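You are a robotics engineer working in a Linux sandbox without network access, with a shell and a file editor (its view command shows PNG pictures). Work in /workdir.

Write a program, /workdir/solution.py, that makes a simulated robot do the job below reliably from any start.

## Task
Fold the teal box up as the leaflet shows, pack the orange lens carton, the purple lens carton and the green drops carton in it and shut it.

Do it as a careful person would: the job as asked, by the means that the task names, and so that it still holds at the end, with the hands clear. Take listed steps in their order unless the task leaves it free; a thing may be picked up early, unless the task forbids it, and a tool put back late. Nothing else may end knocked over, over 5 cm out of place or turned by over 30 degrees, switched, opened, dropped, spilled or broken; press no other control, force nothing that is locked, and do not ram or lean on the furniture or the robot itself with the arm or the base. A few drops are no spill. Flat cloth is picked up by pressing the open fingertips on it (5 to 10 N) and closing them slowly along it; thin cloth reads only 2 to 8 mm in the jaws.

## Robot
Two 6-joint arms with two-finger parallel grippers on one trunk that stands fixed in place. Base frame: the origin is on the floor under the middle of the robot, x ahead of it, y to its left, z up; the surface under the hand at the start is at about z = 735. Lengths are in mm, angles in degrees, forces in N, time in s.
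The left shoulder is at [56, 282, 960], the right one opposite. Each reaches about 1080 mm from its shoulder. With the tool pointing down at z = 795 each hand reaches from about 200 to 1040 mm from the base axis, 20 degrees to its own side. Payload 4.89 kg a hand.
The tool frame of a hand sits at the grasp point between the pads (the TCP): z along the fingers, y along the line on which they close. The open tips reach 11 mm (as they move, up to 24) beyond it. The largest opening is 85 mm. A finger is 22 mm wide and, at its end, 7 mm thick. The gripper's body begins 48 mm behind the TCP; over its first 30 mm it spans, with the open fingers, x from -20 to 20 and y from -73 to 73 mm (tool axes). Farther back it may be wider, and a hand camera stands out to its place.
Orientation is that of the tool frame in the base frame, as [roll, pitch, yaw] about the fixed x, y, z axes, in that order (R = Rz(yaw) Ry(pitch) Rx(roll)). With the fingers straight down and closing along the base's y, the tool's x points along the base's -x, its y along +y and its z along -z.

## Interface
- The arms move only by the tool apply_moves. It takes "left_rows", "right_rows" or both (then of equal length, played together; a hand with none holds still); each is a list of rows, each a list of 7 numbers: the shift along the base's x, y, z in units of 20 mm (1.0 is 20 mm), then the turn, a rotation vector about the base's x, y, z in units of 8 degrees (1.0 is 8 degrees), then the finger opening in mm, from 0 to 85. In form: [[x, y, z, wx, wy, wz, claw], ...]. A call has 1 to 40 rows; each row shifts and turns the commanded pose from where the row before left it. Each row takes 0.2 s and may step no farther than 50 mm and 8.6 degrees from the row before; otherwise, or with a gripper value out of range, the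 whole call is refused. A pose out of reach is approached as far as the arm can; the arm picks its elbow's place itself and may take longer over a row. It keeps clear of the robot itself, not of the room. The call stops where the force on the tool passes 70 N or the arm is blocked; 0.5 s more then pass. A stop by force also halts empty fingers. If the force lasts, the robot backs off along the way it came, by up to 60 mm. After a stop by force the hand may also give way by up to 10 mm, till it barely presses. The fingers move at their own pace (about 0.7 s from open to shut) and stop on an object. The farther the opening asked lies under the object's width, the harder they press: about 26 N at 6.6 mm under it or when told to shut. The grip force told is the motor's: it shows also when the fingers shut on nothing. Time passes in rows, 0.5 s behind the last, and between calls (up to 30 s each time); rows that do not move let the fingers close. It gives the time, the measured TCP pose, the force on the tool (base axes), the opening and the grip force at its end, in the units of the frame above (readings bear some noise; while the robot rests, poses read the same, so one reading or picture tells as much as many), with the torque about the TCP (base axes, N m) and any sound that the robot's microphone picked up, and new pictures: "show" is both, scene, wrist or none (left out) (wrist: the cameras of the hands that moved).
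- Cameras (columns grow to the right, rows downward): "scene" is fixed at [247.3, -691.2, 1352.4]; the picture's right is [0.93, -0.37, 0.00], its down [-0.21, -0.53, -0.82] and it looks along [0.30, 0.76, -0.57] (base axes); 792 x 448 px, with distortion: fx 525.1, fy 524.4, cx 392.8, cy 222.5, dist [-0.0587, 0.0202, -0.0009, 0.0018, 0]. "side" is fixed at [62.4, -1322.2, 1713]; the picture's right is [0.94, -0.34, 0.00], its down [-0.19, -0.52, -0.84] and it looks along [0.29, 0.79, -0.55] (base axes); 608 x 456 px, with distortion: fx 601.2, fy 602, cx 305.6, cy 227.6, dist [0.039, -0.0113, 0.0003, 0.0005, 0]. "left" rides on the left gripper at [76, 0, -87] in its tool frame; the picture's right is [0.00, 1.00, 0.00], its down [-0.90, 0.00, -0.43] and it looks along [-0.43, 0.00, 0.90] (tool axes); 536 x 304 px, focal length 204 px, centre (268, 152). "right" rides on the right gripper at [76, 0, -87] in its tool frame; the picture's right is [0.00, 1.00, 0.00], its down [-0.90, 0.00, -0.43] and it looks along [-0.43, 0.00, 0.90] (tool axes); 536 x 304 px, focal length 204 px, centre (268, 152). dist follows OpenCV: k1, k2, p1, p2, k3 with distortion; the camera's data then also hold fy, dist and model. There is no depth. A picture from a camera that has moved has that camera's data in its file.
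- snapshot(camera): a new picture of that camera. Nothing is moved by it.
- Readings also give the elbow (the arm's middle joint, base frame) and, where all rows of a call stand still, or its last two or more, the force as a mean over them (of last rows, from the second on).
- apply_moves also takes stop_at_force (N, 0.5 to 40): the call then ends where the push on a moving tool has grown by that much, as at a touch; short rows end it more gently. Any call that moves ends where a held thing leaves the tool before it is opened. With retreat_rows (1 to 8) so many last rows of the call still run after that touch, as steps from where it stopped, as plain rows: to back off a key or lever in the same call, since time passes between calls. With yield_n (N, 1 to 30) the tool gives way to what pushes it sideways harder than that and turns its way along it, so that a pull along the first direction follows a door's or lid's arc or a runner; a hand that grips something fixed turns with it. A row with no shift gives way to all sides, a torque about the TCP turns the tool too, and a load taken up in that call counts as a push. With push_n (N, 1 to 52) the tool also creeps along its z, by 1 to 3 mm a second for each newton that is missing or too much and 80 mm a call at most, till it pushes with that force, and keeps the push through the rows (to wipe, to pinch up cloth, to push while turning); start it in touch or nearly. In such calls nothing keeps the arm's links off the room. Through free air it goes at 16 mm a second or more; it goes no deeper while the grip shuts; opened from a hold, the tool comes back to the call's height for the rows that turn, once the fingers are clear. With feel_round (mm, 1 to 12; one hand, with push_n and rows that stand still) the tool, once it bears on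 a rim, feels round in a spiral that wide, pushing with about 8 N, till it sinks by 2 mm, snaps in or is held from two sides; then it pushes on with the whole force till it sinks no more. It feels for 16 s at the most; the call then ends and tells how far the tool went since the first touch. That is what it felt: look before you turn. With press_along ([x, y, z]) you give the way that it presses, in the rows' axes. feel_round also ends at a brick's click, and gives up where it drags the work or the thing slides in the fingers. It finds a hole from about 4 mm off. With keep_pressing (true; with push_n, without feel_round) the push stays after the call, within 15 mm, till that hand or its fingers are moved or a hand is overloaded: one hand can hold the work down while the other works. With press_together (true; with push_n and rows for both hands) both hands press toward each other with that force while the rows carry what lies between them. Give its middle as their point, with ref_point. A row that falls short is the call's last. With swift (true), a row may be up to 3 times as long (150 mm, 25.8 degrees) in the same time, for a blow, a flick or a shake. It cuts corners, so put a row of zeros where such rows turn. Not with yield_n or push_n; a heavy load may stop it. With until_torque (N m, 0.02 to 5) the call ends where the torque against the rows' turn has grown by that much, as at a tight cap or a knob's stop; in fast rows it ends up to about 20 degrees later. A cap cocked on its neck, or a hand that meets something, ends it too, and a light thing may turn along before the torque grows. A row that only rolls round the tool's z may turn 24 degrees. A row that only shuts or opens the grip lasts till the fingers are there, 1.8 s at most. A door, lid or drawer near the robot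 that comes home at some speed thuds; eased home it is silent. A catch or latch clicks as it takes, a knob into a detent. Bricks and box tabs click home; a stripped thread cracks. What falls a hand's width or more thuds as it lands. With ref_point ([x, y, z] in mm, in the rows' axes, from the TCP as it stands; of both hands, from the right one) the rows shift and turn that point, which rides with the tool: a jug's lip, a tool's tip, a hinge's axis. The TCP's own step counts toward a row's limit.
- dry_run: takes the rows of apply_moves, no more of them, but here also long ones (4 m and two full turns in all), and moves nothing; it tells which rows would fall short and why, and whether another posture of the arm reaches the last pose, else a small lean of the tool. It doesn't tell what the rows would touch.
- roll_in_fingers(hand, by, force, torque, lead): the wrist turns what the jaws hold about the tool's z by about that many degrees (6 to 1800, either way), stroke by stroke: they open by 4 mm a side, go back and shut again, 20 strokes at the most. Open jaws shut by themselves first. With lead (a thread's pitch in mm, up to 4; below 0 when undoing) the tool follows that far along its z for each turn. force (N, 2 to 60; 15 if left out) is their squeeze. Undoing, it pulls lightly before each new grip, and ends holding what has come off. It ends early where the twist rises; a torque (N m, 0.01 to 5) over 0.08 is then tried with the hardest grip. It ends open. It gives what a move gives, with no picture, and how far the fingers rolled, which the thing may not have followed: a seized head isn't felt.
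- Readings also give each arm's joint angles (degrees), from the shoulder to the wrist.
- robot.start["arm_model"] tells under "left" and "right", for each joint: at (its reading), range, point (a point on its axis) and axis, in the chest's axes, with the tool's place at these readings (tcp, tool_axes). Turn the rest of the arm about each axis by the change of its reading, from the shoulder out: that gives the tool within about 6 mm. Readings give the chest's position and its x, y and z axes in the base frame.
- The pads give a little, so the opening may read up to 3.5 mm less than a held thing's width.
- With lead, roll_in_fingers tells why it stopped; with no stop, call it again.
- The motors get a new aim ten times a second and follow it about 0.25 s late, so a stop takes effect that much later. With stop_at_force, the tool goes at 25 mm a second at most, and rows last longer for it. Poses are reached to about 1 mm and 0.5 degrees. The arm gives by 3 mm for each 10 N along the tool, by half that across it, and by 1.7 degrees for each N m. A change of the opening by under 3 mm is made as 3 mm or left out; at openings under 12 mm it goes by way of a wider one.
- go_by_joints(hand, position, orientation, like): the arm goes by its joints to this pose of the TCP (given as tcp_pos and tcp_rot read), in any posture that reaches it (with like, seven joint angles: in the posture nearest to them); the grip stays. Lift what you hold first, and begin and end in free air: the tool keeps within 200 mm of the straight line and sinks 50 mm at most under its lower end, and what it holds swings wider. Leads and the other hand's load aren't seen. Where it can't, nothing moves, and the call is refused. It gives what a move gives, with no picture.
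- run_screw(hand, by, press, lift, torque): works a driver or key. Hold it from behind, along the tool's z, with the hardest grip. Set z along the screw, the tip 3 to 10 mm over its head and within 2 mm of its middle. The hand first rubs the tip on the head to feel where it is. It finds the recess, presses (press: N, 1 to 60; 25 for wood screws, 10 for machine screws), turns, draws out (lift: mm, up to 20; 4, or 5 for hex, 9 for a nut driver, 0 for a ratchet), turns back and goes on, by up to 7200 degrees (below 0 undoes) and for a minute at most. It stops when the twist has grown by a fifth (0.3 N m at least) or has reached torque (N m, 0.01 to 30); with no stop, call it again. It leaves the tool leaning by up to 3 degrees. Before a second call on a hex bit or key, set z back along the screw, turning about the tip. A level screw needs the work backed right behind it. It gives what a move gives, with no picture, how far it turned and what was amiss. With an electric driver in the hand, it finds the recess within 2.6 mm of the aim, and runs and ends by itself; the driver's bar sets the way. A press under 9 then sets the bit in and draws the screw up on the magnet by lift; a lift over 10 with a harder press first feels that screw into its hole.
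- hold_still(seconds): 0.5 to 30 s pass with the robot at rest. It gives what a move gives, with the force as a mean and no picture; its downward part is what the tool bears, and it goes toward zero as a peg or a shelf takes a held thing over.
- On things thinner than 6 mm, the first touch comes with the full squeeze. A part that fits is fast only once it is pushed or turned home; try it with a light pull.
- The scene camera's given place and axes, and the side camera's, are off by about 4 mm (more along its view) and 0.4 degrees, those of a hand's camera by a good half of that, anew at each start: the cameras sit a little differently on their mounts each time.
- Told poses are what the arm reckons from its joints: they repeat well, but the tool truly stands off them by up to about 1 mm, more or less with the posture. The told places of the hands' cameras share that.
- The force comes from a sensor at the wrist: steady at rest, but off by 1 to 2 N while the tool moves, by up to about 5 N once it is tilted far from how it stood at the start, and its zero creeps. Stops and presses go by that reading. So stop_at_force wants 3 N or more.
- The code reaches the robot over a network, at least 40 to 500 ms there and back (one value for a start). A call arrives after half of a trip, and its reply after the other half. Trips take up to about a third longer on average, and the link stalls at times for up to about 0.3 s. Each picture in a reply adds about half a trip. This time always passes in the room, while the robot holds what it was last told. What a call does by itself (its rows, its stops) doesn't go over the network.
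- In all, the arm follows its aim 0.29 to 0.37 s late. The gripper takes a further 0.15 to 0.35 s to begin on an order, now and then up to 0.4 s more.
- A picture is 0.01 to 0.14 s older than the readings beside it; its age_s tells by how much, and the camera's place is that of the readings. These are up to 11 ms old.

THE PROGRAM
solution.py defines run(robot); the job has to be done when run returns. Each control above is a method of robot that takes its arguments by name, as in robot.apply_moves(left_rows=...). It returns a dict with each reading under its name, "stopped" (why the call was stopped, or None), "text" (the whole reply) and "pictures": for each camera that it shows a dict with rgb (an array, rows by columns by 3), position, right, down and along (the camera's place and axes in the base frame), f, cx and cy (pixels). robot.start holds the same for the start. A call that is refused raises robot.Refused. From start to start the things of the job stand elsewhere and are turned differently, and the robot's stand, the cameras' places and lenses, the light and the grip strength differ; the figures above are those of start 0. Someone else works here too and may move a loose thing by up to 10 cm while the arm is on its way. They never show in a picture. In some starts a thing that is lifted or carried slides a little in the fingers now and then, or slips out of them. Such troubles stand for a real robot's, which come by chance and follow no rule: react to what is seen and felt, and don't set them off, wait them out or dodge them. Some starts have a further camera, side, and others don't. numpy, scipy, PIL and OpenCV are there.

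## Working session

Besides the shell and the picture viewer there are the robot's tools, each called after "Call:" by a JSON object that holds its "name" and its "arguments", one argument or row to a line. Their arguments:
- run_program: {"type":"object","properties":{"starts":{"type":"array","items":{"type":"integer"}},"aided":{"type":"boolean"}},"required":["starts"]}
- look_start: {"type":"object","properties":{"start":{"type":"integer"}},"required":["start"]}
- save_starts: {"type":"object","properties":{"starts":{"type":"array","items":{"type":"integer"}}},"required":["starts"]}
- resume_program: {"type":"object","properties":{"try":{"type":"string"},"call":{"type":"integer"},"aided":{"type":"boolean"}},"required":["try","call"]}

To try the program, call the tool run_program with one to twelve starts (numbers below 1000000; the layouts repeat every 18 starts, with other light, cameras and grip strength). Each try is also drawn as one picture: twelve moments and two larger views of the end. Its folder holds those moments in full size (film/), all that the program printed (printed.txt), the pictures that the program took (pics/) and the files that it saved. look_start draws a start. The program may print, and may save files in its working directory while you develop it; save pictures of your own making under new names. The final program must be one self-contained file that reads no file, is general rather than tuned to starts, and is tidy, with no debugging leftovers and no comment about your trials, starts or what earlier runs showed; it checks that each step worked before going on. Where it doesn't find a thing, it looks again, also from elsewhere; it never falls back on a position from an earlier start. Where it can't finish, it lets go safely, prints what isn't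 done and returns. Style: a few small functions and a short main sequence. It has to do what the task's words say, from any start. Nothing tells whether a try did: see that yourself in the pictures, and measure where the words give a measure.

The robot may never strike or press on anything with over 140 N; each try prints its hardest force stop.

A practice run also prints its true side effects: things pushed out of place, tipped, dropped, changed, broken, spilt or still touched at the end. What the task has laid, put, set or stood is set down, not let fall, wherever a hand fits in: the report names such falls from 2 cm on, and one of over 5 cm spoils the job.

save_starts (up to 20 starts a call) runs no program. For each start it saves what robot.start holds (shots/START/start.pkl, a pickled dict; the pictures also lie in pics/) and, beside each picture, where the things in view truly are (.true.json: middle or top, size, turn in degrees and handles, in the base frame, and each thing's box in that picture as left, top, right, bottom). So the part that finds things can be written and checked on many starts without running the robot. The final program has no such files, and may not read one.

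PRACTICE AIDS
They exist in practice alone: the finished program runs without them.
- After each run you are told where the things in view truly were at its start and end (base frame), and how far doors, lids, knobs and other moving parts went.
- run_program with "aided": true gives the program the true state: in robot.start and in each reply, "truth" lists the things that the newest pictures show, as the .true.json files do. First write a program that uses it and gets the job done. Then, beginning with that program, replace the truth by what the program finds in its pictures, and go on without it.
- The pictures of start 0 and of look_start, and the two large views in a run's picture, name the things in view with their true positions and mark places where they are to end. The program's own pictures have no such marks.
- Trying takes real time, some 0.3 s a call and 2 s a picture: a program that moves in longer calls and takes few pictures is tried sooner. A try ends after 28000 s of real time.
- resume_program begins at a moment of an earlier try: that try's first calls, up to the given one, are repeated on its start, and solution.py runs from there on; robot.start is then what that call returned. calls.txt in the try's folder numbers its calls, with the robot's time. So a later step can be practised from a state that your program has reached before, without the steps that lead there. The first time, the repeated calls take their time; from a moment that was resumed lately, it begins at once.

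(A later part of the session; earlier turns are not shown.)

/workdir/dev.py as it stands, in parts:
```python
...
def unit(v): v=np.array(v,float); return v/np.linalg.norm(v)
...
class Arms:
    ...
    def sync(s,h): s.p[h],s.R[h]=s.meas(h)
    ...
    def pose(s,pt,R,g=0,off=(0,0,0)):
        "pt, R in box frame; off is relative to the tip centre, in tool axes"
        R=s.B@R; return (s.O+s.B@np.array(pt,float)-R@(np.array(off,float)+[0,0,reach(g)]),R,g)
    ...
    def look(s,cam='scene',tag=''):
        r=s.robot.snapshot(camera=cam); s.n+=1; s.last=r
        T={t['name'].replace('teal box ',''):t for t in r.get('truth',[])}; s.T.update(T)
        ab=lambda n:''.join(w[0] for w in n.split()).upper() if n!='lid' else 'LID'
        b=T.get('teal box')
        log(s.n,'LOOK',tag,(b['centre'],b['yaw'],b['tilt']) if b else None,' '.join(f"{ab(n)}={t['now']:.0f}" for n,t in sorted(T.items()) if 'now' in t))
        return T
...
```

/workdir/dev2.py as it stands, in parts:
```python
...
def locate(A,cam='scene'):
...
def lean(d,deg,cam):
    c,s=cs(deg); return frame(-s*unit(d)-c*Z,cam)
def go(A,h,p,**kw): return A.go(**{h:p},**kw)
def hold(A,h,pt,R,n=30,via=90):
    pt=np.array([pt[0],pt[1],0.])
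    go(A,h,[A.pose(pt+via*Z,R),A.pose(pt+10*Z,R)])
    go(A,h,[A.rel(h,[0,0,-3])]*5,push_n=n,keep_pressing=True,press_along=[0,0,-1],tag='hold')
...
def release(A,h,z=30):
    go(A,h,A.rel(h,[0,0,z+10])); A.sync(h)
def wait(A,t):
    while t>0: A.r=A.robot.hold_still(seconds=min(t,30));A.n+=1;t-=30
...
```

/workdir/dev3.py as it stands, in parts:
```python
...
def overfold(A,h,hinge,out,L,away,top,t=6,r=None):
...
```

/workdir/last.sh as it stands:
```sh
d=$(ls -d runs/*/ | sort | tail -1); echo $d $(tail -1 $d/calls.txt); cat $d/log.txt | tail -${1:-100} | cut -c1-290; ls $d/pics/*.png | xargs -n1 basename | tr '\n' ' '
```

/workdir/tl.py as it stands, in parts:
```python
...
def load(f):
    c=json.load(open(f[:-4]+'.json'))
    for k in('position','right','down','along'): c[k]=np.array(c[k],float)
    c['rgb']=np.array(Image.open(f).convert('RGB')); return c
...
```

```bash
cd /workdir && cat > solution.py <<'EOF'
import sys; sys.path.insert(0,'/workdir')
from dev3 import *
def run(robot):
    A=Arms(robot); locate(A)
    hold(A,'right',(-10,-20),lean(-V,20,-V),25,via=110)
    s=1
    def W(b,g,back=0):
        Q=rot(U,b); R=Q@lean(V,50,-V)
        return A.pose(np.array([72.3*s,81,1.3])+Q@np.array([0,140,20.])-R[:,2]*back,R,g)
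    go(A,'left',[W(0,36,110),W(0,36)])
    go(A,'left',[W(0,0)]*5,tag='grip')
    go(A,'left',[W(b,0) for b in np.linspace(3,88,20)],tag='raise',show='scene');A.ang()
    wait(A,5)
    go(A,'left',[W(b,0) for b in np.linspace(88,40,7)],tag='back')
    go(A,'left',[W(40,30)]*3+[W(40,30,90)],show='scene');A.ang()
    release(A,'right',80)
    R=lean(-V,35,-U)
    go(A,'right',[A.pose([0,-78.7,110],R,0),A.pose([0,-78.7,64],R,0)])
    go(A,'right',[A.rel('right',[0,0,-2])]*8,push_n=25,keep_pressing=True,press_along=[0,0,-1],tag='hold')
    def C(b,c,lam,r=130,clear=0):
        psi=b+c; d=np.array([0,*cs(psi)]); n=np.array([0,cs(psi)[1],-cs(psi)[0]])
        R=lean(V,lam,-U)
        return A.pose(np.array([0,81,1.3])+53.5*np.array([0,*cs(b)])+r*d+(1.3+clear+4*abs(R[:,1]@n))*n,R,0)
    go(A,'left',[A.pose([0,320,240],lean(V,30,-U),0),A.pose([0,320,65],lean(V,60,-U),0),C(22,0,60)],show='scene')
    go(A,'left',[C(b,0,60) for b in range(24,91,6)],step=20,tag='up',show='scene');A.ang()
    for lo,hi in((4,24),(28,52)):
        go(A,'left',[C(90,c,60-c*40/90) for c in range(lo,hi+1,4)],step=20,tag='over',show='scene');A.ang()
    release(A,'right',40)
    go(A,'right',A.pose([0,-200,120],lean(-V,35,-U),0),show='scene');A.ang();A.look('side')
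    for lo,hi in((54,66),(68,74),(76,82),(84,91)):
        go(A,'left',[C(90,c,60-c*40/90) for c in np.linspace(lo,hi,5)],step=20,tag='over',show='scene');A.ang();A.look('side')
    go(A,'left',[A.rel('left',[0,0,0])]*10,push_n=10,press_along=[0,0,-1],show='scene');A.ang()
    release(A,'left',100)
    A.look();A.look('side')
    wait(A,10)
    A.look();A.look('side')
EOF
```

```text
(no output)
```

Call:
{"name": "resume_program", "arguments": {
  "try": "029_start2",
  "call": 175,
  "aided": true
}}

```text
start 2: the program ran to its end; ended at 477 s after 34 calls; force stops 0; side effects: none; picture: runs/031_start2/film.png
truly, at the start (base frame, mm): teal box middle [452.0, 145.0, 736.0], turned 1.0 degrees; orange lens carton middle [559.0, -322.0, 744.0], turned 42.0 degrees; teal box inside top [452.0, 146.0, 738.0], turned 1.0 degrees; purple lens carton middle [389.0, -286.0, 744.0], turned -69.0 degrees; green drops carton middle [567.0, -116.0, 744.0], turned -111.0 degrees; teal box right side middle [556.0, 146.0, 736.0], turned to -0.0 degrees (shut 90.0, open 0.0); teal box right back ear middle [554.0, 253.0, 736.0], turned to 0.0 degrees (shut 90.0, open 0.0); teal box back wall middle [451.0, 253.0, 736.0], turned to -0.0 degrees (shut 90.0, open 0.0); teal box right front ear middle [557.0, 38.0, 736.0], turned to -0.0 degrees (shut 90.0, open 0.0); teal box right lid wing middle [543.0, 360.0, 736.0], turned to 0.0 degrees (shut 90.0, open 0.0); box leaflet middle [813.0, 43.0, 868.0], turned -85.0 degrees; teal box front wall middle [454.0, 36.0, 736.0], turned to -0.0 degrees (shut 90.0, open 0.0); teal box lid middle [450.0, 356.0, 736.0], turned to 0.0 degrees (shut 90.0, open 0.0); teal box wall top middle [454.0, 6.0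, 736.0], turned to -0.0 degrees (shut 90.0, open 0.0); teal box left side middle [349.0, 144.0, 736.0], turned to -0.0 degrees (shut 90.0, open 0.0); teal box left back ear middle [348.0, 251.0, 736.0], turned to 0.0 degrees (shut 90.0, open 0.0)
truly, at the end (base frame, mm): teal box middle [477.0, 62.0, 736.0], turned 1.0 degrees; orange lens carton middle [559.0, -322.0, 744.0], turned 42.0 degrees; teal box inside top [477.0, 64.0, 738.0], turned 1.0 degrees; purple lens carton middle [381.0, -430.0, 744.0], turned -90.0 degrees; green drops carton middle [471.0, -431.0, 744.0], turned -90.0 degrees; teal box lid flap middle [476.0, 127.0, 918.0], turned to 100.5 degrees (shut 90.0, open 0.0); teal box wall top middle [479.0, -17.0, 789.0], turned to 91.1 degrees (shut 90.0, open 0.0); teal box lid middle [475.0, 162.0, 852.0], turned to 52.3 degrees (shut 90.0, open 0.0); teal box left lid wing middle [403.0, 140.0, 851.0], turned to 88.1 degrees (shut 90.0, open 0.0); teal box right lid wing middle [547.0, 143.0, 851.0], turned to 90.3 degrees (shut 90.0, open 0.0); teal box inner wall middle [479.0, -13.0, 763.0], turned to 88.2 degrees (shut 90.0, open 0.0); teal box front wall middle [479.0, -20.0, 763.0], turned to 89.5 degrees (shut 90.0, open 0.0); teal box left front ear middle [432.0, -18.0, 763.0], turned to 89.6 degrees (shut 90.0, open 0.0); teal box left side middle [401.0, 60.0, 763.0], turned to 89.5 degrees (shut 90.0, open 0.0); teal box right side middle [554.0, 64.0, 763.0], turned to 89.8 degrees (shut 90.0, open 0.0); teal box left back ear middle [428.0, 140.0, 763.0], turned to 88.5 degrees (shut 90.0, open 0.0)
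truly, parts that move: teal box right side turns from 90 (shut) to 0 (open) degrees: -0 at the start, -0 to 89.9 on the way, 89.8 at the end; teal box right back ear turns from 90 (shut) to 0 (open) degrees: 0 at the start, 0 to 88.6 on the way, 88.6 at the end; teal box back wall turns from 90 (shut) to 0 (open) degrees: -0 at the start, -0.1 to 90.5 on the way, 90.5 at the end; teal box right front ear turns from 90 (shut) to 0 (open) degrees: -0 at the start, -0 to -0 on the way, -0 at the end; teal box right lid wing turns from 90 (shut) to 0 (open) degrees: 0 at the start, 0 to 91.6 on the way, 90.3 at the end; teal box front wall turns from 90 (shut) to 0 (open) degrees: -0 at the start, -0 to 90.4 on the way, 89.5 at the end; teal box lid turns from 90 (shut) to 0 (open) degrees: 0 at the start, -3 to 92.4 on the way, 52.3 at the end; teal box wall top turns from 90 (shut) to 0 (open) degrees: -0 at the start, -0 to 91.2 on the way, 91.1 at the end
```

```bash
cd /workdir; bash last.sh
```

```text
runs/031_start2/ 209 476.5 s snapshot
1 LOOK  ([477.0, 74.0, 737.0], 2.0, 0) BW=-0 IW=88 LBE=89 LLW=87 LS=89 LID=0 LF=100 RBE=88 RLW=92 RS=90 WT=91
box [476.6  74.3] 1.61
2  l [ -2.6 291.9 112.2] F[-0.5  0.2 -0.3] g13.9 e0.2 | r [ -9.9 -19.4  10.3] F[-1.   1.7  1.8] g0.0 e0.7 
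3 hold l [ -3.  291.8 112.4] F[-0.1  0.3 -0.3] g13.9 e0.5 | r [ -9.5 -19.9   5.8] F[-5.5 -0.8 25.2] g0.0 e1.3 
4  l [ 71.1 220.7  21.3] F[ 0.7  0.1 -0.6] g36.0 e1.2 | r [ -9.4 -19.9   5.8] F[-5.8  0.6 25.1] g0.0 e1.3 
5 grip l [ 71.8 220.6  21.2] F[ 2.3 -0.9 -1.1] g2.7 e0.6 | r [ -9.3 -19.8   5.8] F[-5.5 -0.3 25. ] g0.0 e1.4 
6 raise l [ 72.   66.1 141.2] F[ 1.7  2.2 -6.7] g3.2 e0.7 | r [ -8.4 -19.2   6. ] F[-3.4  1.3 24.6] g0.0 e1.9 
     ([478.0, 75.0, 737.0], 2.0, 0) BW=90 FW=90 IW=88 LBE=90 LFE=90 LS=89 LID=-2 LF=100 RLW=91 RS=90 WT=91
8 back l [ 72.3 174.5 107.9] F[ 0.3 -0.9 -1.3] g2.7 e1.6 | r [ -8.4 -19.3   5.7] F[-2.  -0.7 24.1] g0.0 e2.1 
9  l [ 71.5 191.4 195.1] F[-0.5 -0.2 -0.5] g29.9 e1.0 | r [ -8.4 -19.1   5.7] F[-1.6  0.3 23.1] g0.0 e2.1 
     ([478.0, 75.0, 736.0], 2.0, 0) BW=40 FW=90 IW=88 LBE=89 LFE=90 LS=89 LF=100 RBE=89 RLW=90 RS=90 WT=91
10  l [ 72.1 191.  194.6] F[-0.1  0.9 -0.3] g29.9 e0.7 | r [-10.1 -20.3  85.5] F[-0.7  1.6  0.3] g0.0 e11.5 
11  l [ 72.2 191.2 194.5] F[-1.4  0.4 -0.3] g29.9 e0.8 | r [  0.  -78.2  63.9] F[-1.4  2.7  1.3] g0.0 e0.5 
12 hold l [ 71.6 191.  194.9] F[-0.7  0.2  0.1] g29.9 e0.8 | r [  0.3 -78.2  56. ] F[-6.3  1.2 23.9] g0.0 e6.2 
13  l [ -0.4 252.6  64. ] F[ 0.7 -1.3 -1.1] g0.0 e1.3 | r [  0.5 -78.2  55.9] F[-6.   1.7 23.5] g0.0 e6.4 
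14 up l [ -0.1  84.2 184.5] F[ 1.2 -0.7 -1.3] g0.0 e0.3 | r [  0.7 -78.4  55.9] F[-5.8  1.3 23.5] g0.0 e6.4 
     ([478.0, 76.0, 737.0], 2.0, 0) BW=87 FW=90 IW=88 LFE=90 LLW=87 LS=89 LID=6 LF=100 RLW=90 RS=90 WT=91
15 over l [  0.3  30.1 174.8] F[ 1.7  0.2 -0.7] g0.0 e0.5 | r [  0.8 -78.6  55.8] F[-5.4 -0.  25.2] g0.0 e6.5 
     ([478.0, 76.0, 738.0], 2.0, 1) BW=90 FW=90 IW=88 LFE=90 LLW=87 LS=89 LID=23 LF=100 RLW=90 RS=90 WT=91
16 over l [  0.1 -20.8 135. ] F[ 1.1  1.4 -0.2] g0.0 e0.9 | r [  1.1 -78.   55.9] F[-4.5  1.3 25.6] g0.0 e6.4 
     ([478.0, 76.0, 737.0], 2.0, 1) BW=90 FW=90 IW=88 LFE=90 LLW=87 LS=89 LID=52 LF=100 RLW=90 RS=90 WT=91
17  l [  0.4 -21.  134.9] F[ 0.2  0.2 -0.2] g0.0 e1.2 | r [ -0.1 -78.3  95.7] F[-1.4  2.1  0.5] g0.0 e16.3 
18  l [  0.4 -20.9 135. ] F[ 0.5  0.1 -0.1] g0.0 e1.1 | r [   0.5 -199.9  120.2] F[-1.4  2.5  0.9] g0.0 e0.5 
     ([478.0, 70.0, 736.0], 2.0, 0) BW=90 FW=90 IW=88 LFE=90 LLW=87 LS=89 LID=51 LF=100 RLW=90 RS=90 WT=91
19 LOOK  ([478.0, 69.0, 736.0], 2.0, 0) BW=90 FW=90 IW=88 LFE=90 LLW=87 LS=89 LID=50 LF=100 RLW=90 RS=90 WT=91
20 over l [  0.1 -37.4 109.1] F[0.4 0.4 0.2] g0.0 e0.5 | r [   0.4 -199.6  120.2] F[-1.2  2.7  1.1] g0.0 e0.5 
     ([478.0, 66.0, 736.0], 1.0, 0) BW=90 FW=90 IW=88 LFE=90 LLW=88 LS=89 LID=64 LF=100 RLW=90 RS=90 WT=91
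21 LOOK  ([478.0, 66.0, 736.0], 1.0, 0) BW=90 FW=90 IW=88 LFE=90 LLW=88 LS=89 LID=64 LF=100 RLW=90 RS=90 WT=91
22 over l [  0.5 -43.8  92.6] F[-0.2  1.1  0.9] g0.0 e0.7 | r [   0.4 -199.5  120.2] F[-1.4  2.4  1.3] g0.0 e0.6 
     ([478.0, 64.0, 736.0], 1.0, 0) BW=90 FW=90 IW=88 LFE=90 LLW=88 LS=89 LID=72 LF=100 RLW=90 RS=90 WT=91
23 LOOK  ([478.0, 64.0, 736.0], 1.0, 0) BW=90 FW=90 IW=88 LFE=90 LLW=88 LS=89 LID=72 LF=100 RLW=90 RS=90 WT=91
24 over l [ -0.6 -47.8  75.1] F[0.4 0.8 0.4] g0.0 e0.7 | r [   0.4 -199.6  120.2] F[-1.2  2.3  1.3] g0.0 e0.5 
     ([477.0, 63.0, 736.0], 1.0, 0) BW=90 FW=90 IW=88 LFE=90 LLW=88 LS=89 LID=81 LF=100 RLW=90 RS=90 WT=91
25 LOOK  ([477.0, 63.0, 736.0], 1.0, 0) BW=90 FW=90 IW=88 LFE=90 LLW=88 LS=89 LID=81 LF=100 RLW=90 RS=90 WT=91
26 over l [ -0.6 -49.4  55. ] F[-0.7 -0.3  0.6] g0.0 e0.7 | r [   0.3 -199.6  120.2] F[-1.2  2.3  1. ] g0.0 e0.5 
     ([477.0, 62.0, 736.0], 1.0, 0) BW=90 FW=90 IW=88 LFE=90 LLW=88 LS=89 LID=91 LF=100 RLW=90 RS=90 WT=91
27 LOOK  ([477.0, 62.0, 736.0], 1.0, 0) BW=90 FW=90 IW=88 LFE=90 LLW=88 LS=89 LID=91 LF=100 RLW=90 RS=90 WT=91
28  l [ -0.3 -49.4  50.5] F[-1.7  0.3 10.1] g0.0 e4.7 | r [   0.3 -199.5  120.3] F[-1.3  2.4  0.9] g0.0 e0.6 
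     ([477.0, 62.0, 736.0], 1.0, 0) BW=90 FW=90 IW=88 LFE=90 LLW=88 LS=90 LID=92 LF=101 RLW=90 RS=90 WT=91
29  l [ -0.5 -49.7 156.7] F[ 0.3  0.5 -0.1] g0.0 e8.5 | r [   0.5 -199.5  120.1] F[-1.3  2.7  0.9] g0.0 e0.6 
30 LOOK  ([477.0, 62.0, 736.0], 1.0, 0) FW=90 IW=88 LBE=88 LFE=90 LLW=88 LS=90 LID=52 LF=100 RLW=90 RS=90 WT=91
31 LOOK  ([477.0, 62.0, 736.0], 1.0, 0) FW=90 IW=88 LBE=88 LFE=90 LLW=88 LS=90 LID=52 LF=100 RLW=90 RS=90 WT=91
33 LOOK  ([477.0, 62.0, 736.0], 1.0, 0) FW=90 IW=88 LBE=88 LFE=90 LLW=88 LS=90 LID=52 LF=100 RLW=90 RS=90 WT=91
34 LOOK  ([477.0, 62.0, 736.0], 1.0, 0) FW=90 IW=88 LBE=88 LFE=90 LLW=88 LS=90 LID=52 LF=100 RLW=90 RS=90 WT=91
222_side.png 223_scene.png 228_scene.png 231_scene.png 235_scene.png 236_scene.png 237_scene.png 238_scene.png 240_scene.png 241_side.png 242_scene.png 243_side.png 244_scene.png 245_side.png 246_scene.png 247_side.png 248_scene.png 249_side.png 250_scene.png 252_scene.png 253_side.png 255_scene.png 256_side.png 
```

```bash
cd /workdir && python3 - <<'EOF'
from PIL import Image
d='runs/031_start2/pics/'
fs=['237_scene','240_scene','244_scene','248_scene','250_scene','255_scene']
ims=[Image.open(d+f+'.png').crop((200,90,440,320)).resize((480,460),Image.LANCZOS) for f in fs]
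M=Image.new('RGB',(1440,920))
for i,m in enumerate(ims): M.paste(m,(i%3*480,i//3*460))
M.save('v/a.png')
EOF
python3 -c "
import json
for t in json.load(open('/workdir/runs/031_start2/pics/256_side.true.json'))['things']: print({k:v for k,v in t.items() if k not in('box','moves','shut_open')})"
```

```text
Traceback (most recent call last):
  File "<string>", line 3, in <module>
    for t in json.load(open('/workdir/runs/031_start2/pics/256_side.true.json'))['things']: print({k:v for k,v in t.items() if k not in('box','moves','shut_open')})
                       ~~~~^^^^^^^^^^^^^^^^^^^^^^^^^^^^^^^^^^^^^^^^^^^^^^^^^^^^
FileNotFoundError: [Errno 2] No such file or directory: '/workdir/runs/031_start2/pics/256_side.true.json'
```

View /workdir/v/a.png

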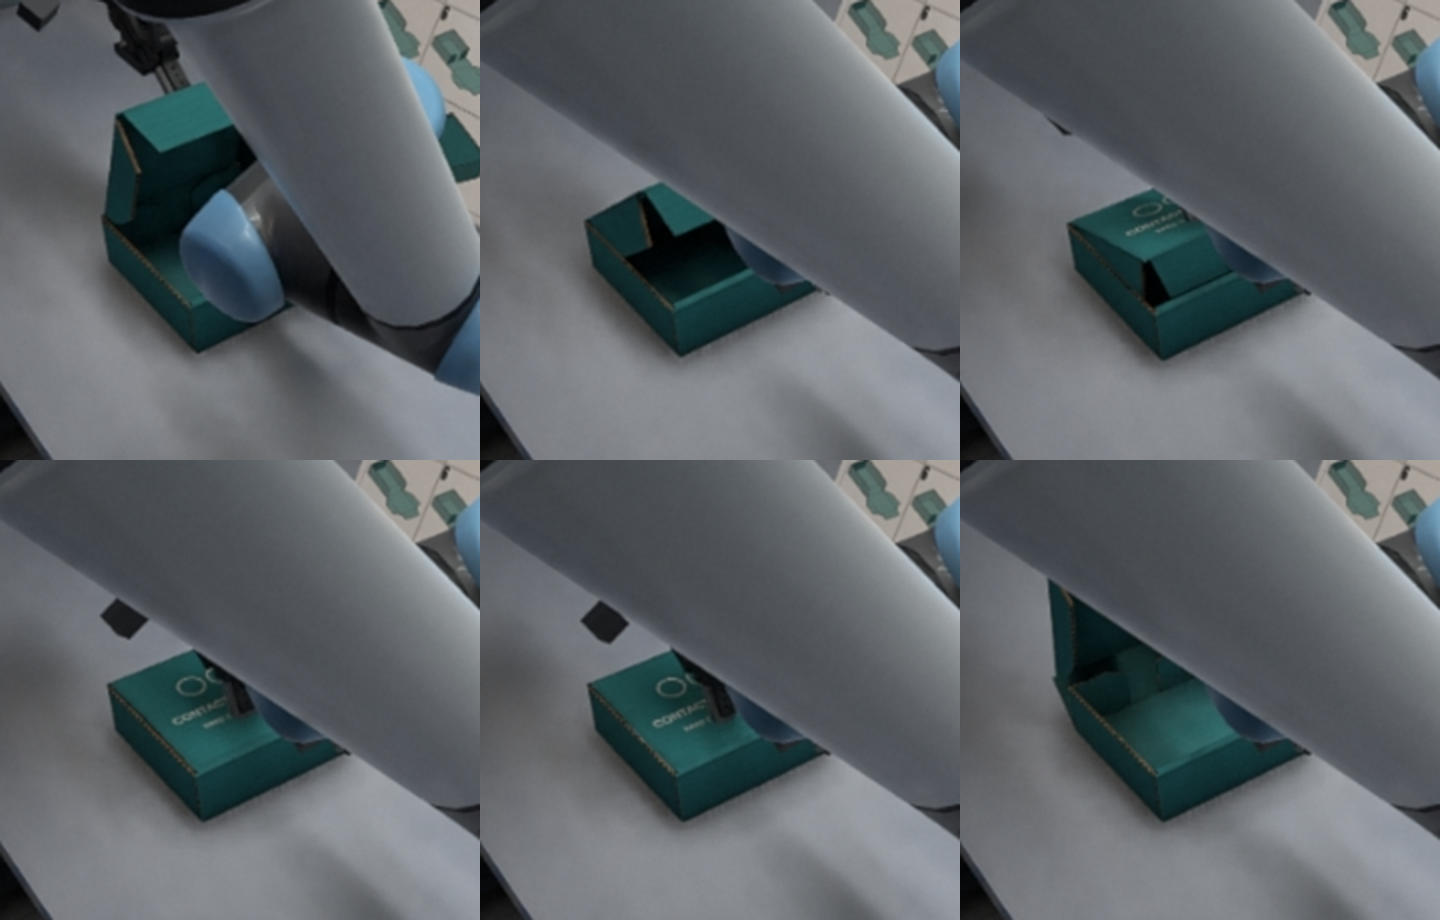

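```bash
cd /workdir && sed -n 160,166p runs/029_start2/calls.txt; cat >> dev3.py <<'EOF'
def raise_lid(A,h,s=1):
    def W(b,g,back=0):
        Q=rot(U,b); R=Q@lean(V,50,-V)
        return A.pose(np.array([72.3*s,81,1.3])+Q@np.array([0,140,20.])-R[:,2]*back,R,g)
    go(A,h,[W(0,36,110),W(0,36)])
    go(A,h,[W(0,0)]*5,tag='grip')
    go(A,h,[W(b,0) for b in np.linspace(3,88,20)],tag='raise')
    wait(A,5)
    go(A,h,[W(b,0) for b in np.linspace(88,40,7)],tag='back')
    go(A,h,[W(40,30)]*3+[W(40,30,90)])
def shut(A,hf,hb,dbg='scene'):
    RF=lean(-V,50,-U)
    go(A,hf,[A.pose([0,-77,110],RF,0),A.pose([0,-77,64],RF,0)])
    go(A,hf,[A.rel(hf,[0,0,-2])]*8,push_n=25,keep_pressing=True,press_along=[0,0,-1],tag='hold')
    def C(b,c,lam,r=130,g=0):
        psi=b+c; d=np.array([0,*cs(psi)]); n=np.array([0,cs(psi)[1],-cs(psi)[0]])
        R=lean(V,lam,-U); sg=-np.sign(R[:,1]@V)
        return A.pose(np.array([0,81,1.3])+53.5*np.array([0,*cs(b)])+r*d+(1.3+2*abs(R[:,1]@n))*n,R,g,(0,sg*(g/2+2),0))
    go(A,hb,[A.pose([0,320,240],lean(V,30,-U),0),A.pose([0,320,65],lean(V,60,-U),0),C(22,0,60)])
    go(A,hb,[C(b,0,60) for b in range(24,91,6)],step=20,tag='up')
    go(A,hb,[C(90,62*t,60-33*t,130-50*t) for t in np.linspace(0,1,16)],step=20,tag='over',show=dbg);A.ang()
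    go(A,hb,[C(90,62,27,80,g) for g in np.linspace(13,85,12)]+[C(90,62,27,80,85)]*2,tag='open',show=dbg);A.ang()
    go(A,hf,[A.pose([0,-85,62],RF,0),A.pose([0,-125,75],RF,0),A.pose([0,-125,100],RF,0)],step=15,show=dbg);A.ang();A.sync(hf)
    L=lambda a:C(90,90-a,27,74/cs(a)[0],85)
    go(A,hb,[L(a) for a in (26,24,22,21)],show=dbg);A.ang()
    def Pf(a,th,r=30,clear=0):
        d=np.array([0,-cs(th-a)[0],-cs(th-a)[1]]); n=np.array([0,d[2],-d[1]])
        return A.pose(np.array([0,81-153.5*cs(a)[0],54.8+153.5*cs(a)[1]])+r*d+(1.3+clear+4*abs(RF[:,1]@n))*n,RF,0)
    go(A,hf,[Pf(21,59,30,10)]+[Pf(21,t) for t in np.linspace(55,85,7)],step=10,show=dbg);A.ang();A.look('side')
    go(A,hf,[Pf(21,t) for t in np.linspace(90,120,7)],step=10,show=dbg);A.ang();A.look('side')
    an=np.linspace(20,11,7)
    A.go(**{hb:[L(a) for a in an],hf:[Pf(a,99+a,30-(21-a)) for a in an]},show=dbg,tag='in');A.ang();A.look('side')
    go(A,hf,A.rel(hf,[0,-40,15]),step=8,show=dbg);A.ang();A.look('side')
    go(A,hb,[L(a) for a in np.linspace(10,-1,8)],show=dbg,tag='home');A.ang();A.look('side')
EOF
cat > solution.py <<'EOF'
import sys; sys.path.insert(0,'/workdir')
from dev3 import *
def run(robot):
    A=Arms(robot); locate(A)
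    overfold(A,'left',(0,288),V,44,V,105)
    release(A,'right',120)
    locate(A)
    hold(A,'right',(-10,-20),lean(-V,20,-V),25,via=110)
    raise_lid(A,'left')
    release(A,'right',80)
    locate(A)
    shut(A,'right','left')
    A.go(left=A.rel('left',[0,30,100]),right=A.pose([0,-300,150],lean(-V,20,-U)))
    A.look();A.look('side')
    wait(A,10)
    A.look();A.look('side')
EOF
```

```text
160 372.1 s apply_moves
161 373.2 s apply_moves
162 374.6 s apply_moves
163 376.3 s apply_moves
164 380.1 s apply_moves
165 382.1 s apply_moves
166 383.3 s apply_moves
```

Call:
{"name": "resume_program", "arguments": {
  "try": "029_start2",
  "call": 163,
  "aided": true
}}

```text
start 2: the program ran to its end; ended at 478 s after 47 calls; force stops 0; side effects: none; picture: runs/032_start2/film.png
truly, at the start (base frame, mm): teal box middle [452.0, 145.0, 736.0], turned 1.0 degrees; orange lens carton middle [559.0, -322.0, 744.0], turned 42.0 degrees; teal box inside top [452.0, 146.0, 738.0], turned 1.0 degrees; purple lens carton middle [389.0, -286.0, 744.0], turned -69.0 degrees; green drops carton middle [567.0, -116.0, 744.0], turned -111.0 degrees; teal box right side middle [556.0, 146.0, 736.0], turned to -0.0 degrees (shut 90.0, open 0.0); teal box right back ear middle [554.0, 253.0, 736.0], turned to 0.0 degrees (shut 90.0, open 0.0); teal box back wall middle [451.0, 253.0, 736.0], turned to -0.0 degrees (shut 90.0, open 0.0); teal box right front ear middle [557.0, 38.0, 736.0], turned to -0.0 degrees (shut 90.0, open 0.0); teal box right lid wing middle [543.0, 360.0, 736.0], turned to 0.0 degrees (shut 90.0, open 0.0); box leaflet middle [813.0, 43.0, 868.0], turned -85.0 degrees; teal box front wall middle [454.0, 36.0, 736.0],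 turned to -0.0 degrees (shut 90.0, open 0.0); teal box lid middle [450.0, 356.0, 736.0], turned to 0.0 degrees (shut 90.0, open 0.0); teal box wall top middle [454.0, 6.0, 736.0], turned to -0.0 degrees (shut 90.0, open 0.0); teal box left side middle [349.0, 144.0, 736.0], turned to -0.0 degrees (shut 90.0, open 0.0); teal box left back ear middle [348.0, 251.0, 736.0], turned to 0.0 degrees (shut 90.0, open 0.0)
truly, at the end (base frame, mm): teal box middle [479.0, 63.0, 736.0], turned 2.0 degrees; orange lens carton middle [559.0, -322.0, 744.0], turned 42.0 degrees; teal box inside top [479.0, 65.0, 738.0], turned 2.0 degrees; purple lens carton middle [381.0, -430.0, 744.0], turned -90.0 degrees; green drops carton middle [471.0, -431.0, 744.0], turned -90.0 degrees; teal box back wall middle [477.0, 146.0, 763.0], turned to 87.7 degrees (shut 90.0, open 0.0); teal box left back ear middle [430.0, 140.0, 763.0], turned to 89.5 degrees (shut 90.0, open 0.0); teal box right back ear middle [524.0, 143.0, 763.0], turned to 89.5 degrees (shut 90.0, open 0.0); teal box lid middle [479.0, 70.0, 788.0], turned to 93.3 degrees (shut 90.0, open 0.0); teal box right lid wing middle [551.0, 69.0, 768.0], turned to 90.3 degrees (shut 90.0, open 0.0); teal box left lid wing middle [406.0, 65.0, 768.0], turned to 88.0 degrees (shut 90.0, open 0.0); teal box right side middle [556.0, 65.0, 763.0], turned to 89.8 degrees (shut 90.0, open 0.0); teal box left side middle [402.0, 61.0, 763.0], turned to 89.4 degrees (shut 90.0, open 0.0); teal box wall top middle [481.0, -15.0, 789.0], turned to 91.2 degrees (shut 90.0, open 0.0); teal box lid flap middle [481.0, -7.0, 765.0], turned to 86.4 degrees (shut 90.0, open 0.0); teal box inner wall middle [481.0, -12.0, 763.0], turned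 to 88.0 degrees (shut 90.0, open 0.0)
truly, parts that move: teal box right side turns from 90 (shut) to 0 (open) degrees: -0 at the start, -0 to 90.1 on the way, 89.8 at the end; teal box right back ear turns from 90 (shut) to 0 (open) degrees: 0 at the start, -0.7 to 151.5 on the way, 89.5 at the end; teal box back wall turns from 90 (shut) to 0 (open) degrees: -0 at the start, -1 to 90.5 on the way, 87.7 at the end; teal box right front ear turns from 90 (shut) to 0 (open) degrees: -0 at the start, -0 to -0 on the way, -0 at the end; teal box right lid wing turns from 90 (shut) to 0 (open) degrees: 0 at the start, 0 to 172 on the way, 90.3 at the end; teal box front wall turns from 90 (shut) to 0 (open) degrees: -0 at the start, -0 to 89.7 on the way, 89.5 at the end; teal box lid turns from 90 (shut) to 0 (open) degrees: 0 at the start, -1.1 to 93.3 on the way, 93.3 at the end; teal box wall top turns from 90 (shut) to 0 (open) degrees: -0 at the start, -0 to 91.3 on the way, 91.2 at the end
```

```bash
cd /workdir; bash last.sh
```

```text
runs/032_start2/ 210 478.2 s snapshot
1 LOOK  ([476.0, 74.0, 737.0], 2.0, 0) BW=-0 IW=88 LBE=89 LLW=87 LS=89 LID=0 LF=0 RBE=88 RLW=92 RS=90 WT=91
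box [476.4  74.5] 1.8
2  l [  0.1 315.7   7.3] F[0.  0.7 0.5] g50.3 e0.7 | r [ -1.7 179.6   4.7] F[-9.1 -2.  41.3] g0.0 e0.1 
3  l [  0.3 316.    2.6] F[-0.2  1.5  1.7] g50.8 e0.0 | r [ -1.7 179.6   4.7] F[-8.  -1.8 40.7] g0.0 e0.1 STOP stopped in row 7 (left hand): the force on the tool changed by as much as was asked; the commanded pose now lies on the row's line, as far along as the tool got
4  l [  0.3 305.7   2.5] F[0.4 8.2 0.5] g51.7 e1.5 | r [ -1.6 179.6   4.7] F[-8.2 -2.  40.5] g0.0 e0.2 
5  l [  0.1 305.6   3. ] F[-0.2 10.8  1.1] g52.0 e2.7 | r [ -1.6 179.6   4.7] F[-7.9 -1.9 40.5] g0.0 e0.2 
6 lift z0.3 r39.6 f9.3 l [  0.1 268.9  45.5] F[0.8 4.2 5.7] g51.2 e2.3 | r [ -1.5 179.6   4.7] F[-7.6 -2.  40.6] g0.0 e0.3 
7 past l [ -0.  257.7  36.2] F[1.1 3.8 2.7] g51.2 e0.6 | r [ -1.5 179.6   4.7] F[-7.4 -1.5 40.8] g0.0 e0.3 
8 over l [ -0.1 274.2  35.1] F[ 0.6  3.5 -1.2] g14.5 e0.2 | r [ -1.4 179.6   4.7] F[-7.3 -2.2 40.3] g0.0 e0.4 
10 LOOK  ([477.0, 74.0, 737.0], 2.0, 0) BW=-0 IW=88 LBE=89 LLW=87 LS=89 LID=0 LF=101 RBE=88 RLW=92 RS=90 WT=91
11  l [ -0.  293.3 112. ] F[ 0.1  0.8 -1.1] g13.9 e0.2 | r [ -1.3 179.7   4.7] F[-7.1 -1.6 40.7] g0.0 e0.5 
12  l [  0.7 293.4 111.4] F[-0.2  0.7 -0.6] g13.9 e0.9 | r [ -2.5 179.3 114.8] F[-1.5  2.6  1. ] g0.0 e19.7 
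13 LOOK  ([477.0, 74.0, 737.0], 2.0, 0) BW=-0 IW=88 LBE=89 LLW=87 LS=89 LID=0 LF=57 RBE=88 RLW=92 RS=90 WT=91
box [476.6  74.3] 1.61
14  l [ -0.9 293.9 111.7] F[-0.2  0.6 -0.6] g13.9 e0.5 | r [-10.1 -20.2   9.6] F[-0.4  1.3  1.3] g0.0 e0.4 
15 hold l [ -1.4 293.8 111.8] F[ 0.   0.9 -0.7] g13.9 e0.3 | r [-10.  -20.    5.9] F[-5.8 -1.  24.5] g0.0 e1.1 
16  l [ 72.4 221.3  20.9] F[ 0.3 -0.2 -1.3] g36.0 e0.6 | r [ -9.9 -19.9   5.9] F[-6.   0.6 25. ] g0.0 e1.1 
17 grip l [ 72.4 221.1  20.4] F[ 1.3 -0.1 -1. ] g2.7 e0.9 | r [ -9.8 -20.    5.9] F[-5.7 -0.9 25. ] g0.0 e1.1 
18 raise l [ 72.5  67.4 141. ] F[-3.1  1.9 -1.2] g2.7 e1.6 | r [ -8.9 -19.2   6.2] F[-4.2  1.3 23.6] g0.0 e1.4 
20 back l [ 73.5 176.1 106.7] F[3.4 2.1 0.7] g2.7 e1.4 | r [ -8.7 -19.6   6. ] F[-3.2 -0.1 23.7] g0.0 e1.5 
21  l [ 72.6 191.1 193.9] F[ 0.3  0.5 -1.3] g29.9 e1.4 | r [ -8.6 -19.6   6. ] F[-3.   0.5 24.1] g0.0 e1.6 
22  l [ 72.9 191.  193.7] F[-0.2  0.7 -0.7] g29.9 e1.7 | r [-10.2 -20.2  85.9] F[-0.1  1.6  0.1] g0.0 e11.1 
23 LOOK  ([478.0, 75.0, 736.0], 2.0, 0) FW=90 IW=88 LBE=89 LFE=90 LS=89 LID=0 LF=57 RBE=89 RLW=90 RS=90 WT=91
box [478.2  74.7] 1.66
24  l [ 71.4 190.6 193.7] F[-0.7  0.8  0.1] g29.9 e1.6 | r [  1.3 -76.6  63.5] F[-2.   2.5  1.7] g0.0 e1.5 
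25 hold l [ 71.1 190.5 194. ] F[-0.9  0.5 -0.5] g29.9 e1.3 | r [  0.9 -76.7  57.4] F[-5.5  1.9 23.6] g0.0 e5.0 
26  l [  0.2 254.   63.8] F[ 1.3 -0.4 -1. ] g0.0 e1.6 | r [  1.1 -76.6  57.3] F[-5.5  2.2 25.7] g0.0 e5.2 
27 up l [  0.5  84.3 181.9] F[ 0.7 -0.8 -1.7] g0.0 e1.2 | r [  1.2 -76.9  57.3] F[-4.4  1.8 25.9] g0.0 e5.2 
28 over l [ 1.  13.6 92. ] F[1.6 0.7 0.5] g0.0 e1.4 | r [  1.4 -76.7  57.4] F[-3.8  2.6 25.5] g0.0 e5.2 
     ([479.0, 75.0, 736.0], 2.0, 0) BW=90 FW=90 IW=88 LBE=90 LFE=90 LLW=88 LID=62 LF=57 RBE=90 RLW=90 WT=91
29 open l [ 0.1 51.7 72.9] F[0.4 0.3 0.8] g85.2 e1.2 | r [  1.4 -76.7  57.4] F[-3.9  2.4 25.7] g0.0 e5.2 
     ([479.0, 75.0, 736.0], 2.0, 0) BW=90 FW=90 IW=88 LBE=90 LFE=90 LLW=88 LID=62 LF=57 RBE=90 RLW=90 WT=91
30  l [ 0.5 51.7 72.7] F[0.3 0.3 0.9] g85.2 e1.4 | r [   0.4 -124.8   86.7] F[-2.2  2.8  0.9] g0.0 e13.4 
     ([479.0, 61.0, 736.0], 1.0, 0) BW=89 FW=90 IW=88 LBE=90 LFE=90 LLW=88 LID=59 LF=53 RBE=90 RLW=90 WT=91
31  l [ 0.6 48.1 63. ] F[0.6 0.8 1.2] g85.2 e1.8 | r [   0.5 -124.7   86.7] F[-2.   2.7  1.5] g0.0 e0.1 
     ([479.0, 60.0, 736.0], 1.0, 0) BW=90 FW=90 IW=88 LBE=90 LFE=90 LLW=88 LID=65 LF=53 RBE=90 RLW=90 WT=91
32  l [ 0.9 48.8 68.1] F[-0.8  4.  12.1] g86.0 e3.7 | r [  1.2 -78.4  82.8] F[-0.3 -1.4 -3. ] g0.0 e1.7 
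     ([479.0, 60.0, 736.0], 1.0, 0) BW=84 FW=90 IW=88 LBE=89 LFE=90 LLW=88 LID=66 LF=99 RBE=89 RLW=90 WT=91
33 LOOK  ([479.0, 60.0, 736.0], 1.0, 0) BW=84 FW=90 IW=88 LBE=89 LFE=90 LLW=88 LID=66 LF=99 RBE=89 RLW=90 WT=91
34  l [ 0.9 48.8 64.9] F[0.1 2.1 3.2] g86.4 e1.6 | r [  0.9 -62.4  79.5] F[-1.3 -0.2  0.5] g0.0 e0.9 
     ([479.0, 61.0, 736.0], 1.0, 0) BW=85 FW=90 IW=88 LBE=89 LFE=90 LLW=88 LID=69 LF=128 RBE=89 RLW=90 WT=91
35 LOOK  ([479.0, 61.0, 736.0], 1.0, 0) BW=85 FW=90 IW=88 LBE=89 LFE=90 LLW=88 LID=69 LF=129 RBE=89 RLW=90 WT=91
36 in l [ 1.4 48.  52.9] F[-1.2  0.4  7.8] g85.7 e2.4 | r [ -0.3 -71.4  62.9] F[-1.4  0.3 -1.2] g0.0 e1.0 
     ([479.0, 61.0, 736.0], 1.0, 0) BW=86 FW=90 IW=88 LBE=89 LFE=90 LLW=88 LID=78 LF=128 RBE=89 RLW=90 WT=91
37 LOOK  ([479.0, 61.0, 736.0], 1.0, 0) BW=86 FW=90 IW=88 LBE=89 LFE=90 LLW=88 LID=78 LF=128 RBE=89 RLW=90 WT=91
38  l [ 1.1 47.8 50.1] F[1.2 0.5 1.2] g85.2 e1.5 | r [  -0.2 -111.6   78.7] F[-1.8  3.   1. ] g0.0 e0.8 
     ([479.0, 61.0, 736.0], 2.0, 0) BW=87 FW=90 IW=88 LBE=89 LFE=90 LLW=88 LID=80 LF=94 RBE=89 RLW=90 WT=91
39 LOOK  ([479.0, 61.0, 736.0], 2.0, 0) BW=87 FW=90 IW=88 LBE=89 LFE=90 LLW=88 LID=80 LF=94 RBE=89 RLW=90 WT=91
40 home l [ 1.1 47.6 35. ] F[ 0.7 -0.1  1. ] g85.2 e1.6 | r [  -0.1 -111.5   78.7] F[-1.8  3.   0.8] g0.0 e0.7 
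     ([479.0, 63.0, 736.0], 2.0, 0) BW=88 FW=90 IW=88 LBE=90 LFE=90 LLW=88 LID=93 LF=86 RBE=90 RLW=90 WT=91
41 LOOK  ([479.0, 63.0, 736.0], 2.0, 0) BW=88 FW=90 IW=88 LBE=90 LFE=90 LLW=88 LID=93 LF=86 RBE=90 RLW=90 WT=91
42  l [  0.6  78.  134.1] F[ 0.7 -0.  -0.7] g85.2 e2.1 | r [  -0.  -300.1  149.4] F[-0.7  2.1  0.8] g0.0 e0.6 
43 LOOK  ([479.0, 63.0, 736.0], 2.0, 0) BW=88 IW=88 LBE=90 LLW=88 LS=89 LID=93 LF=86 RBE=90 RLW=90 RS=90 WT=91
44 LOOK  ([479.0, 63.0, 736.0], 2.0, 0) BW=88 IW=88 LBE=90 LLW=88 LS=89 LID=93 LF=86 RBE=90 RLW=90 RS=90 WT=91
46 LOOK  ([479.0, 63.0, 736.0], 2.0, 0) BW=88 IW=88 LBE=90 LLW=88 LS=89 LID=93 LF=86 RBE=90 RLW=90 RS=90 WT=91
47 LOOK  ([479.0, 63.0, 736.0], 2.0, 0) BW=88 IW=88 LBE=90 LLW=88 LS=89 LID=93 LF=86 RBE=90 RLW=90 RS=90 WT=91
209_scene.png 219_scene.png 222_scene.png 233_scene.png 238_scene.png 239_scene.png 240_scene.png 241_scene.png 242_scene.png 243_side.png 244_scene.png 245_side.png 246_scene.png 247_side.png 248_scene.png 249_side.png 250_scene.png 251_side.png 253_scene.png 254_side.png 256_scene.png 257_side.png 
```

```bash
cd /workdir && cat > solution.py <<'EOF'
import sys; sys.path.insert(0,'/workdir')
from dev3 import *
import pickle
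def campose(at,tilt,cam):
    cam=unit(cam); R=lean(-cam,tilt,cam)
    return (np.array(at,float)+[0,0,735]-R@[76,0,-87],R,85)
def run(robot):
    A=Arms(robot); S=[]
    def keep(r,tag):
        for c,p in r['pictures'].items(): S.append((tag,c,p,{k:v for k,v in r.items() if k not in('pictures',)}))
    keep(robot.start,'start')
    A.go(**{h:(np.r_[A.p[h][:2],1100],A.R[h],85) for h in H})
    keep(A.go(left=campose([380,250,450],10,-U),right=campose([380,-250,450],10,-U),show='wrist'),'near')
    keep(A.go(left=campose([600,250,450],0,-U),right=campose([600,-250,450],0,-U),show='wrist'),'far')
    T={t['name']:t for s in S for t in s[3]['truth']}
    b=T['teal box']; c=np.array(b['centre'][:2]); v=(rot(Z,b['yaw'])@V)[:2]
    A.go(right=campose([380,-450,450],10,-U))
    keep(A.go(left=campose([*(c+60*v),400],13,-U),show='wrist'),'mid')
    pickle.dump(S,open('data.pkl','wb'))
EOF
```

```text
(no output)
```

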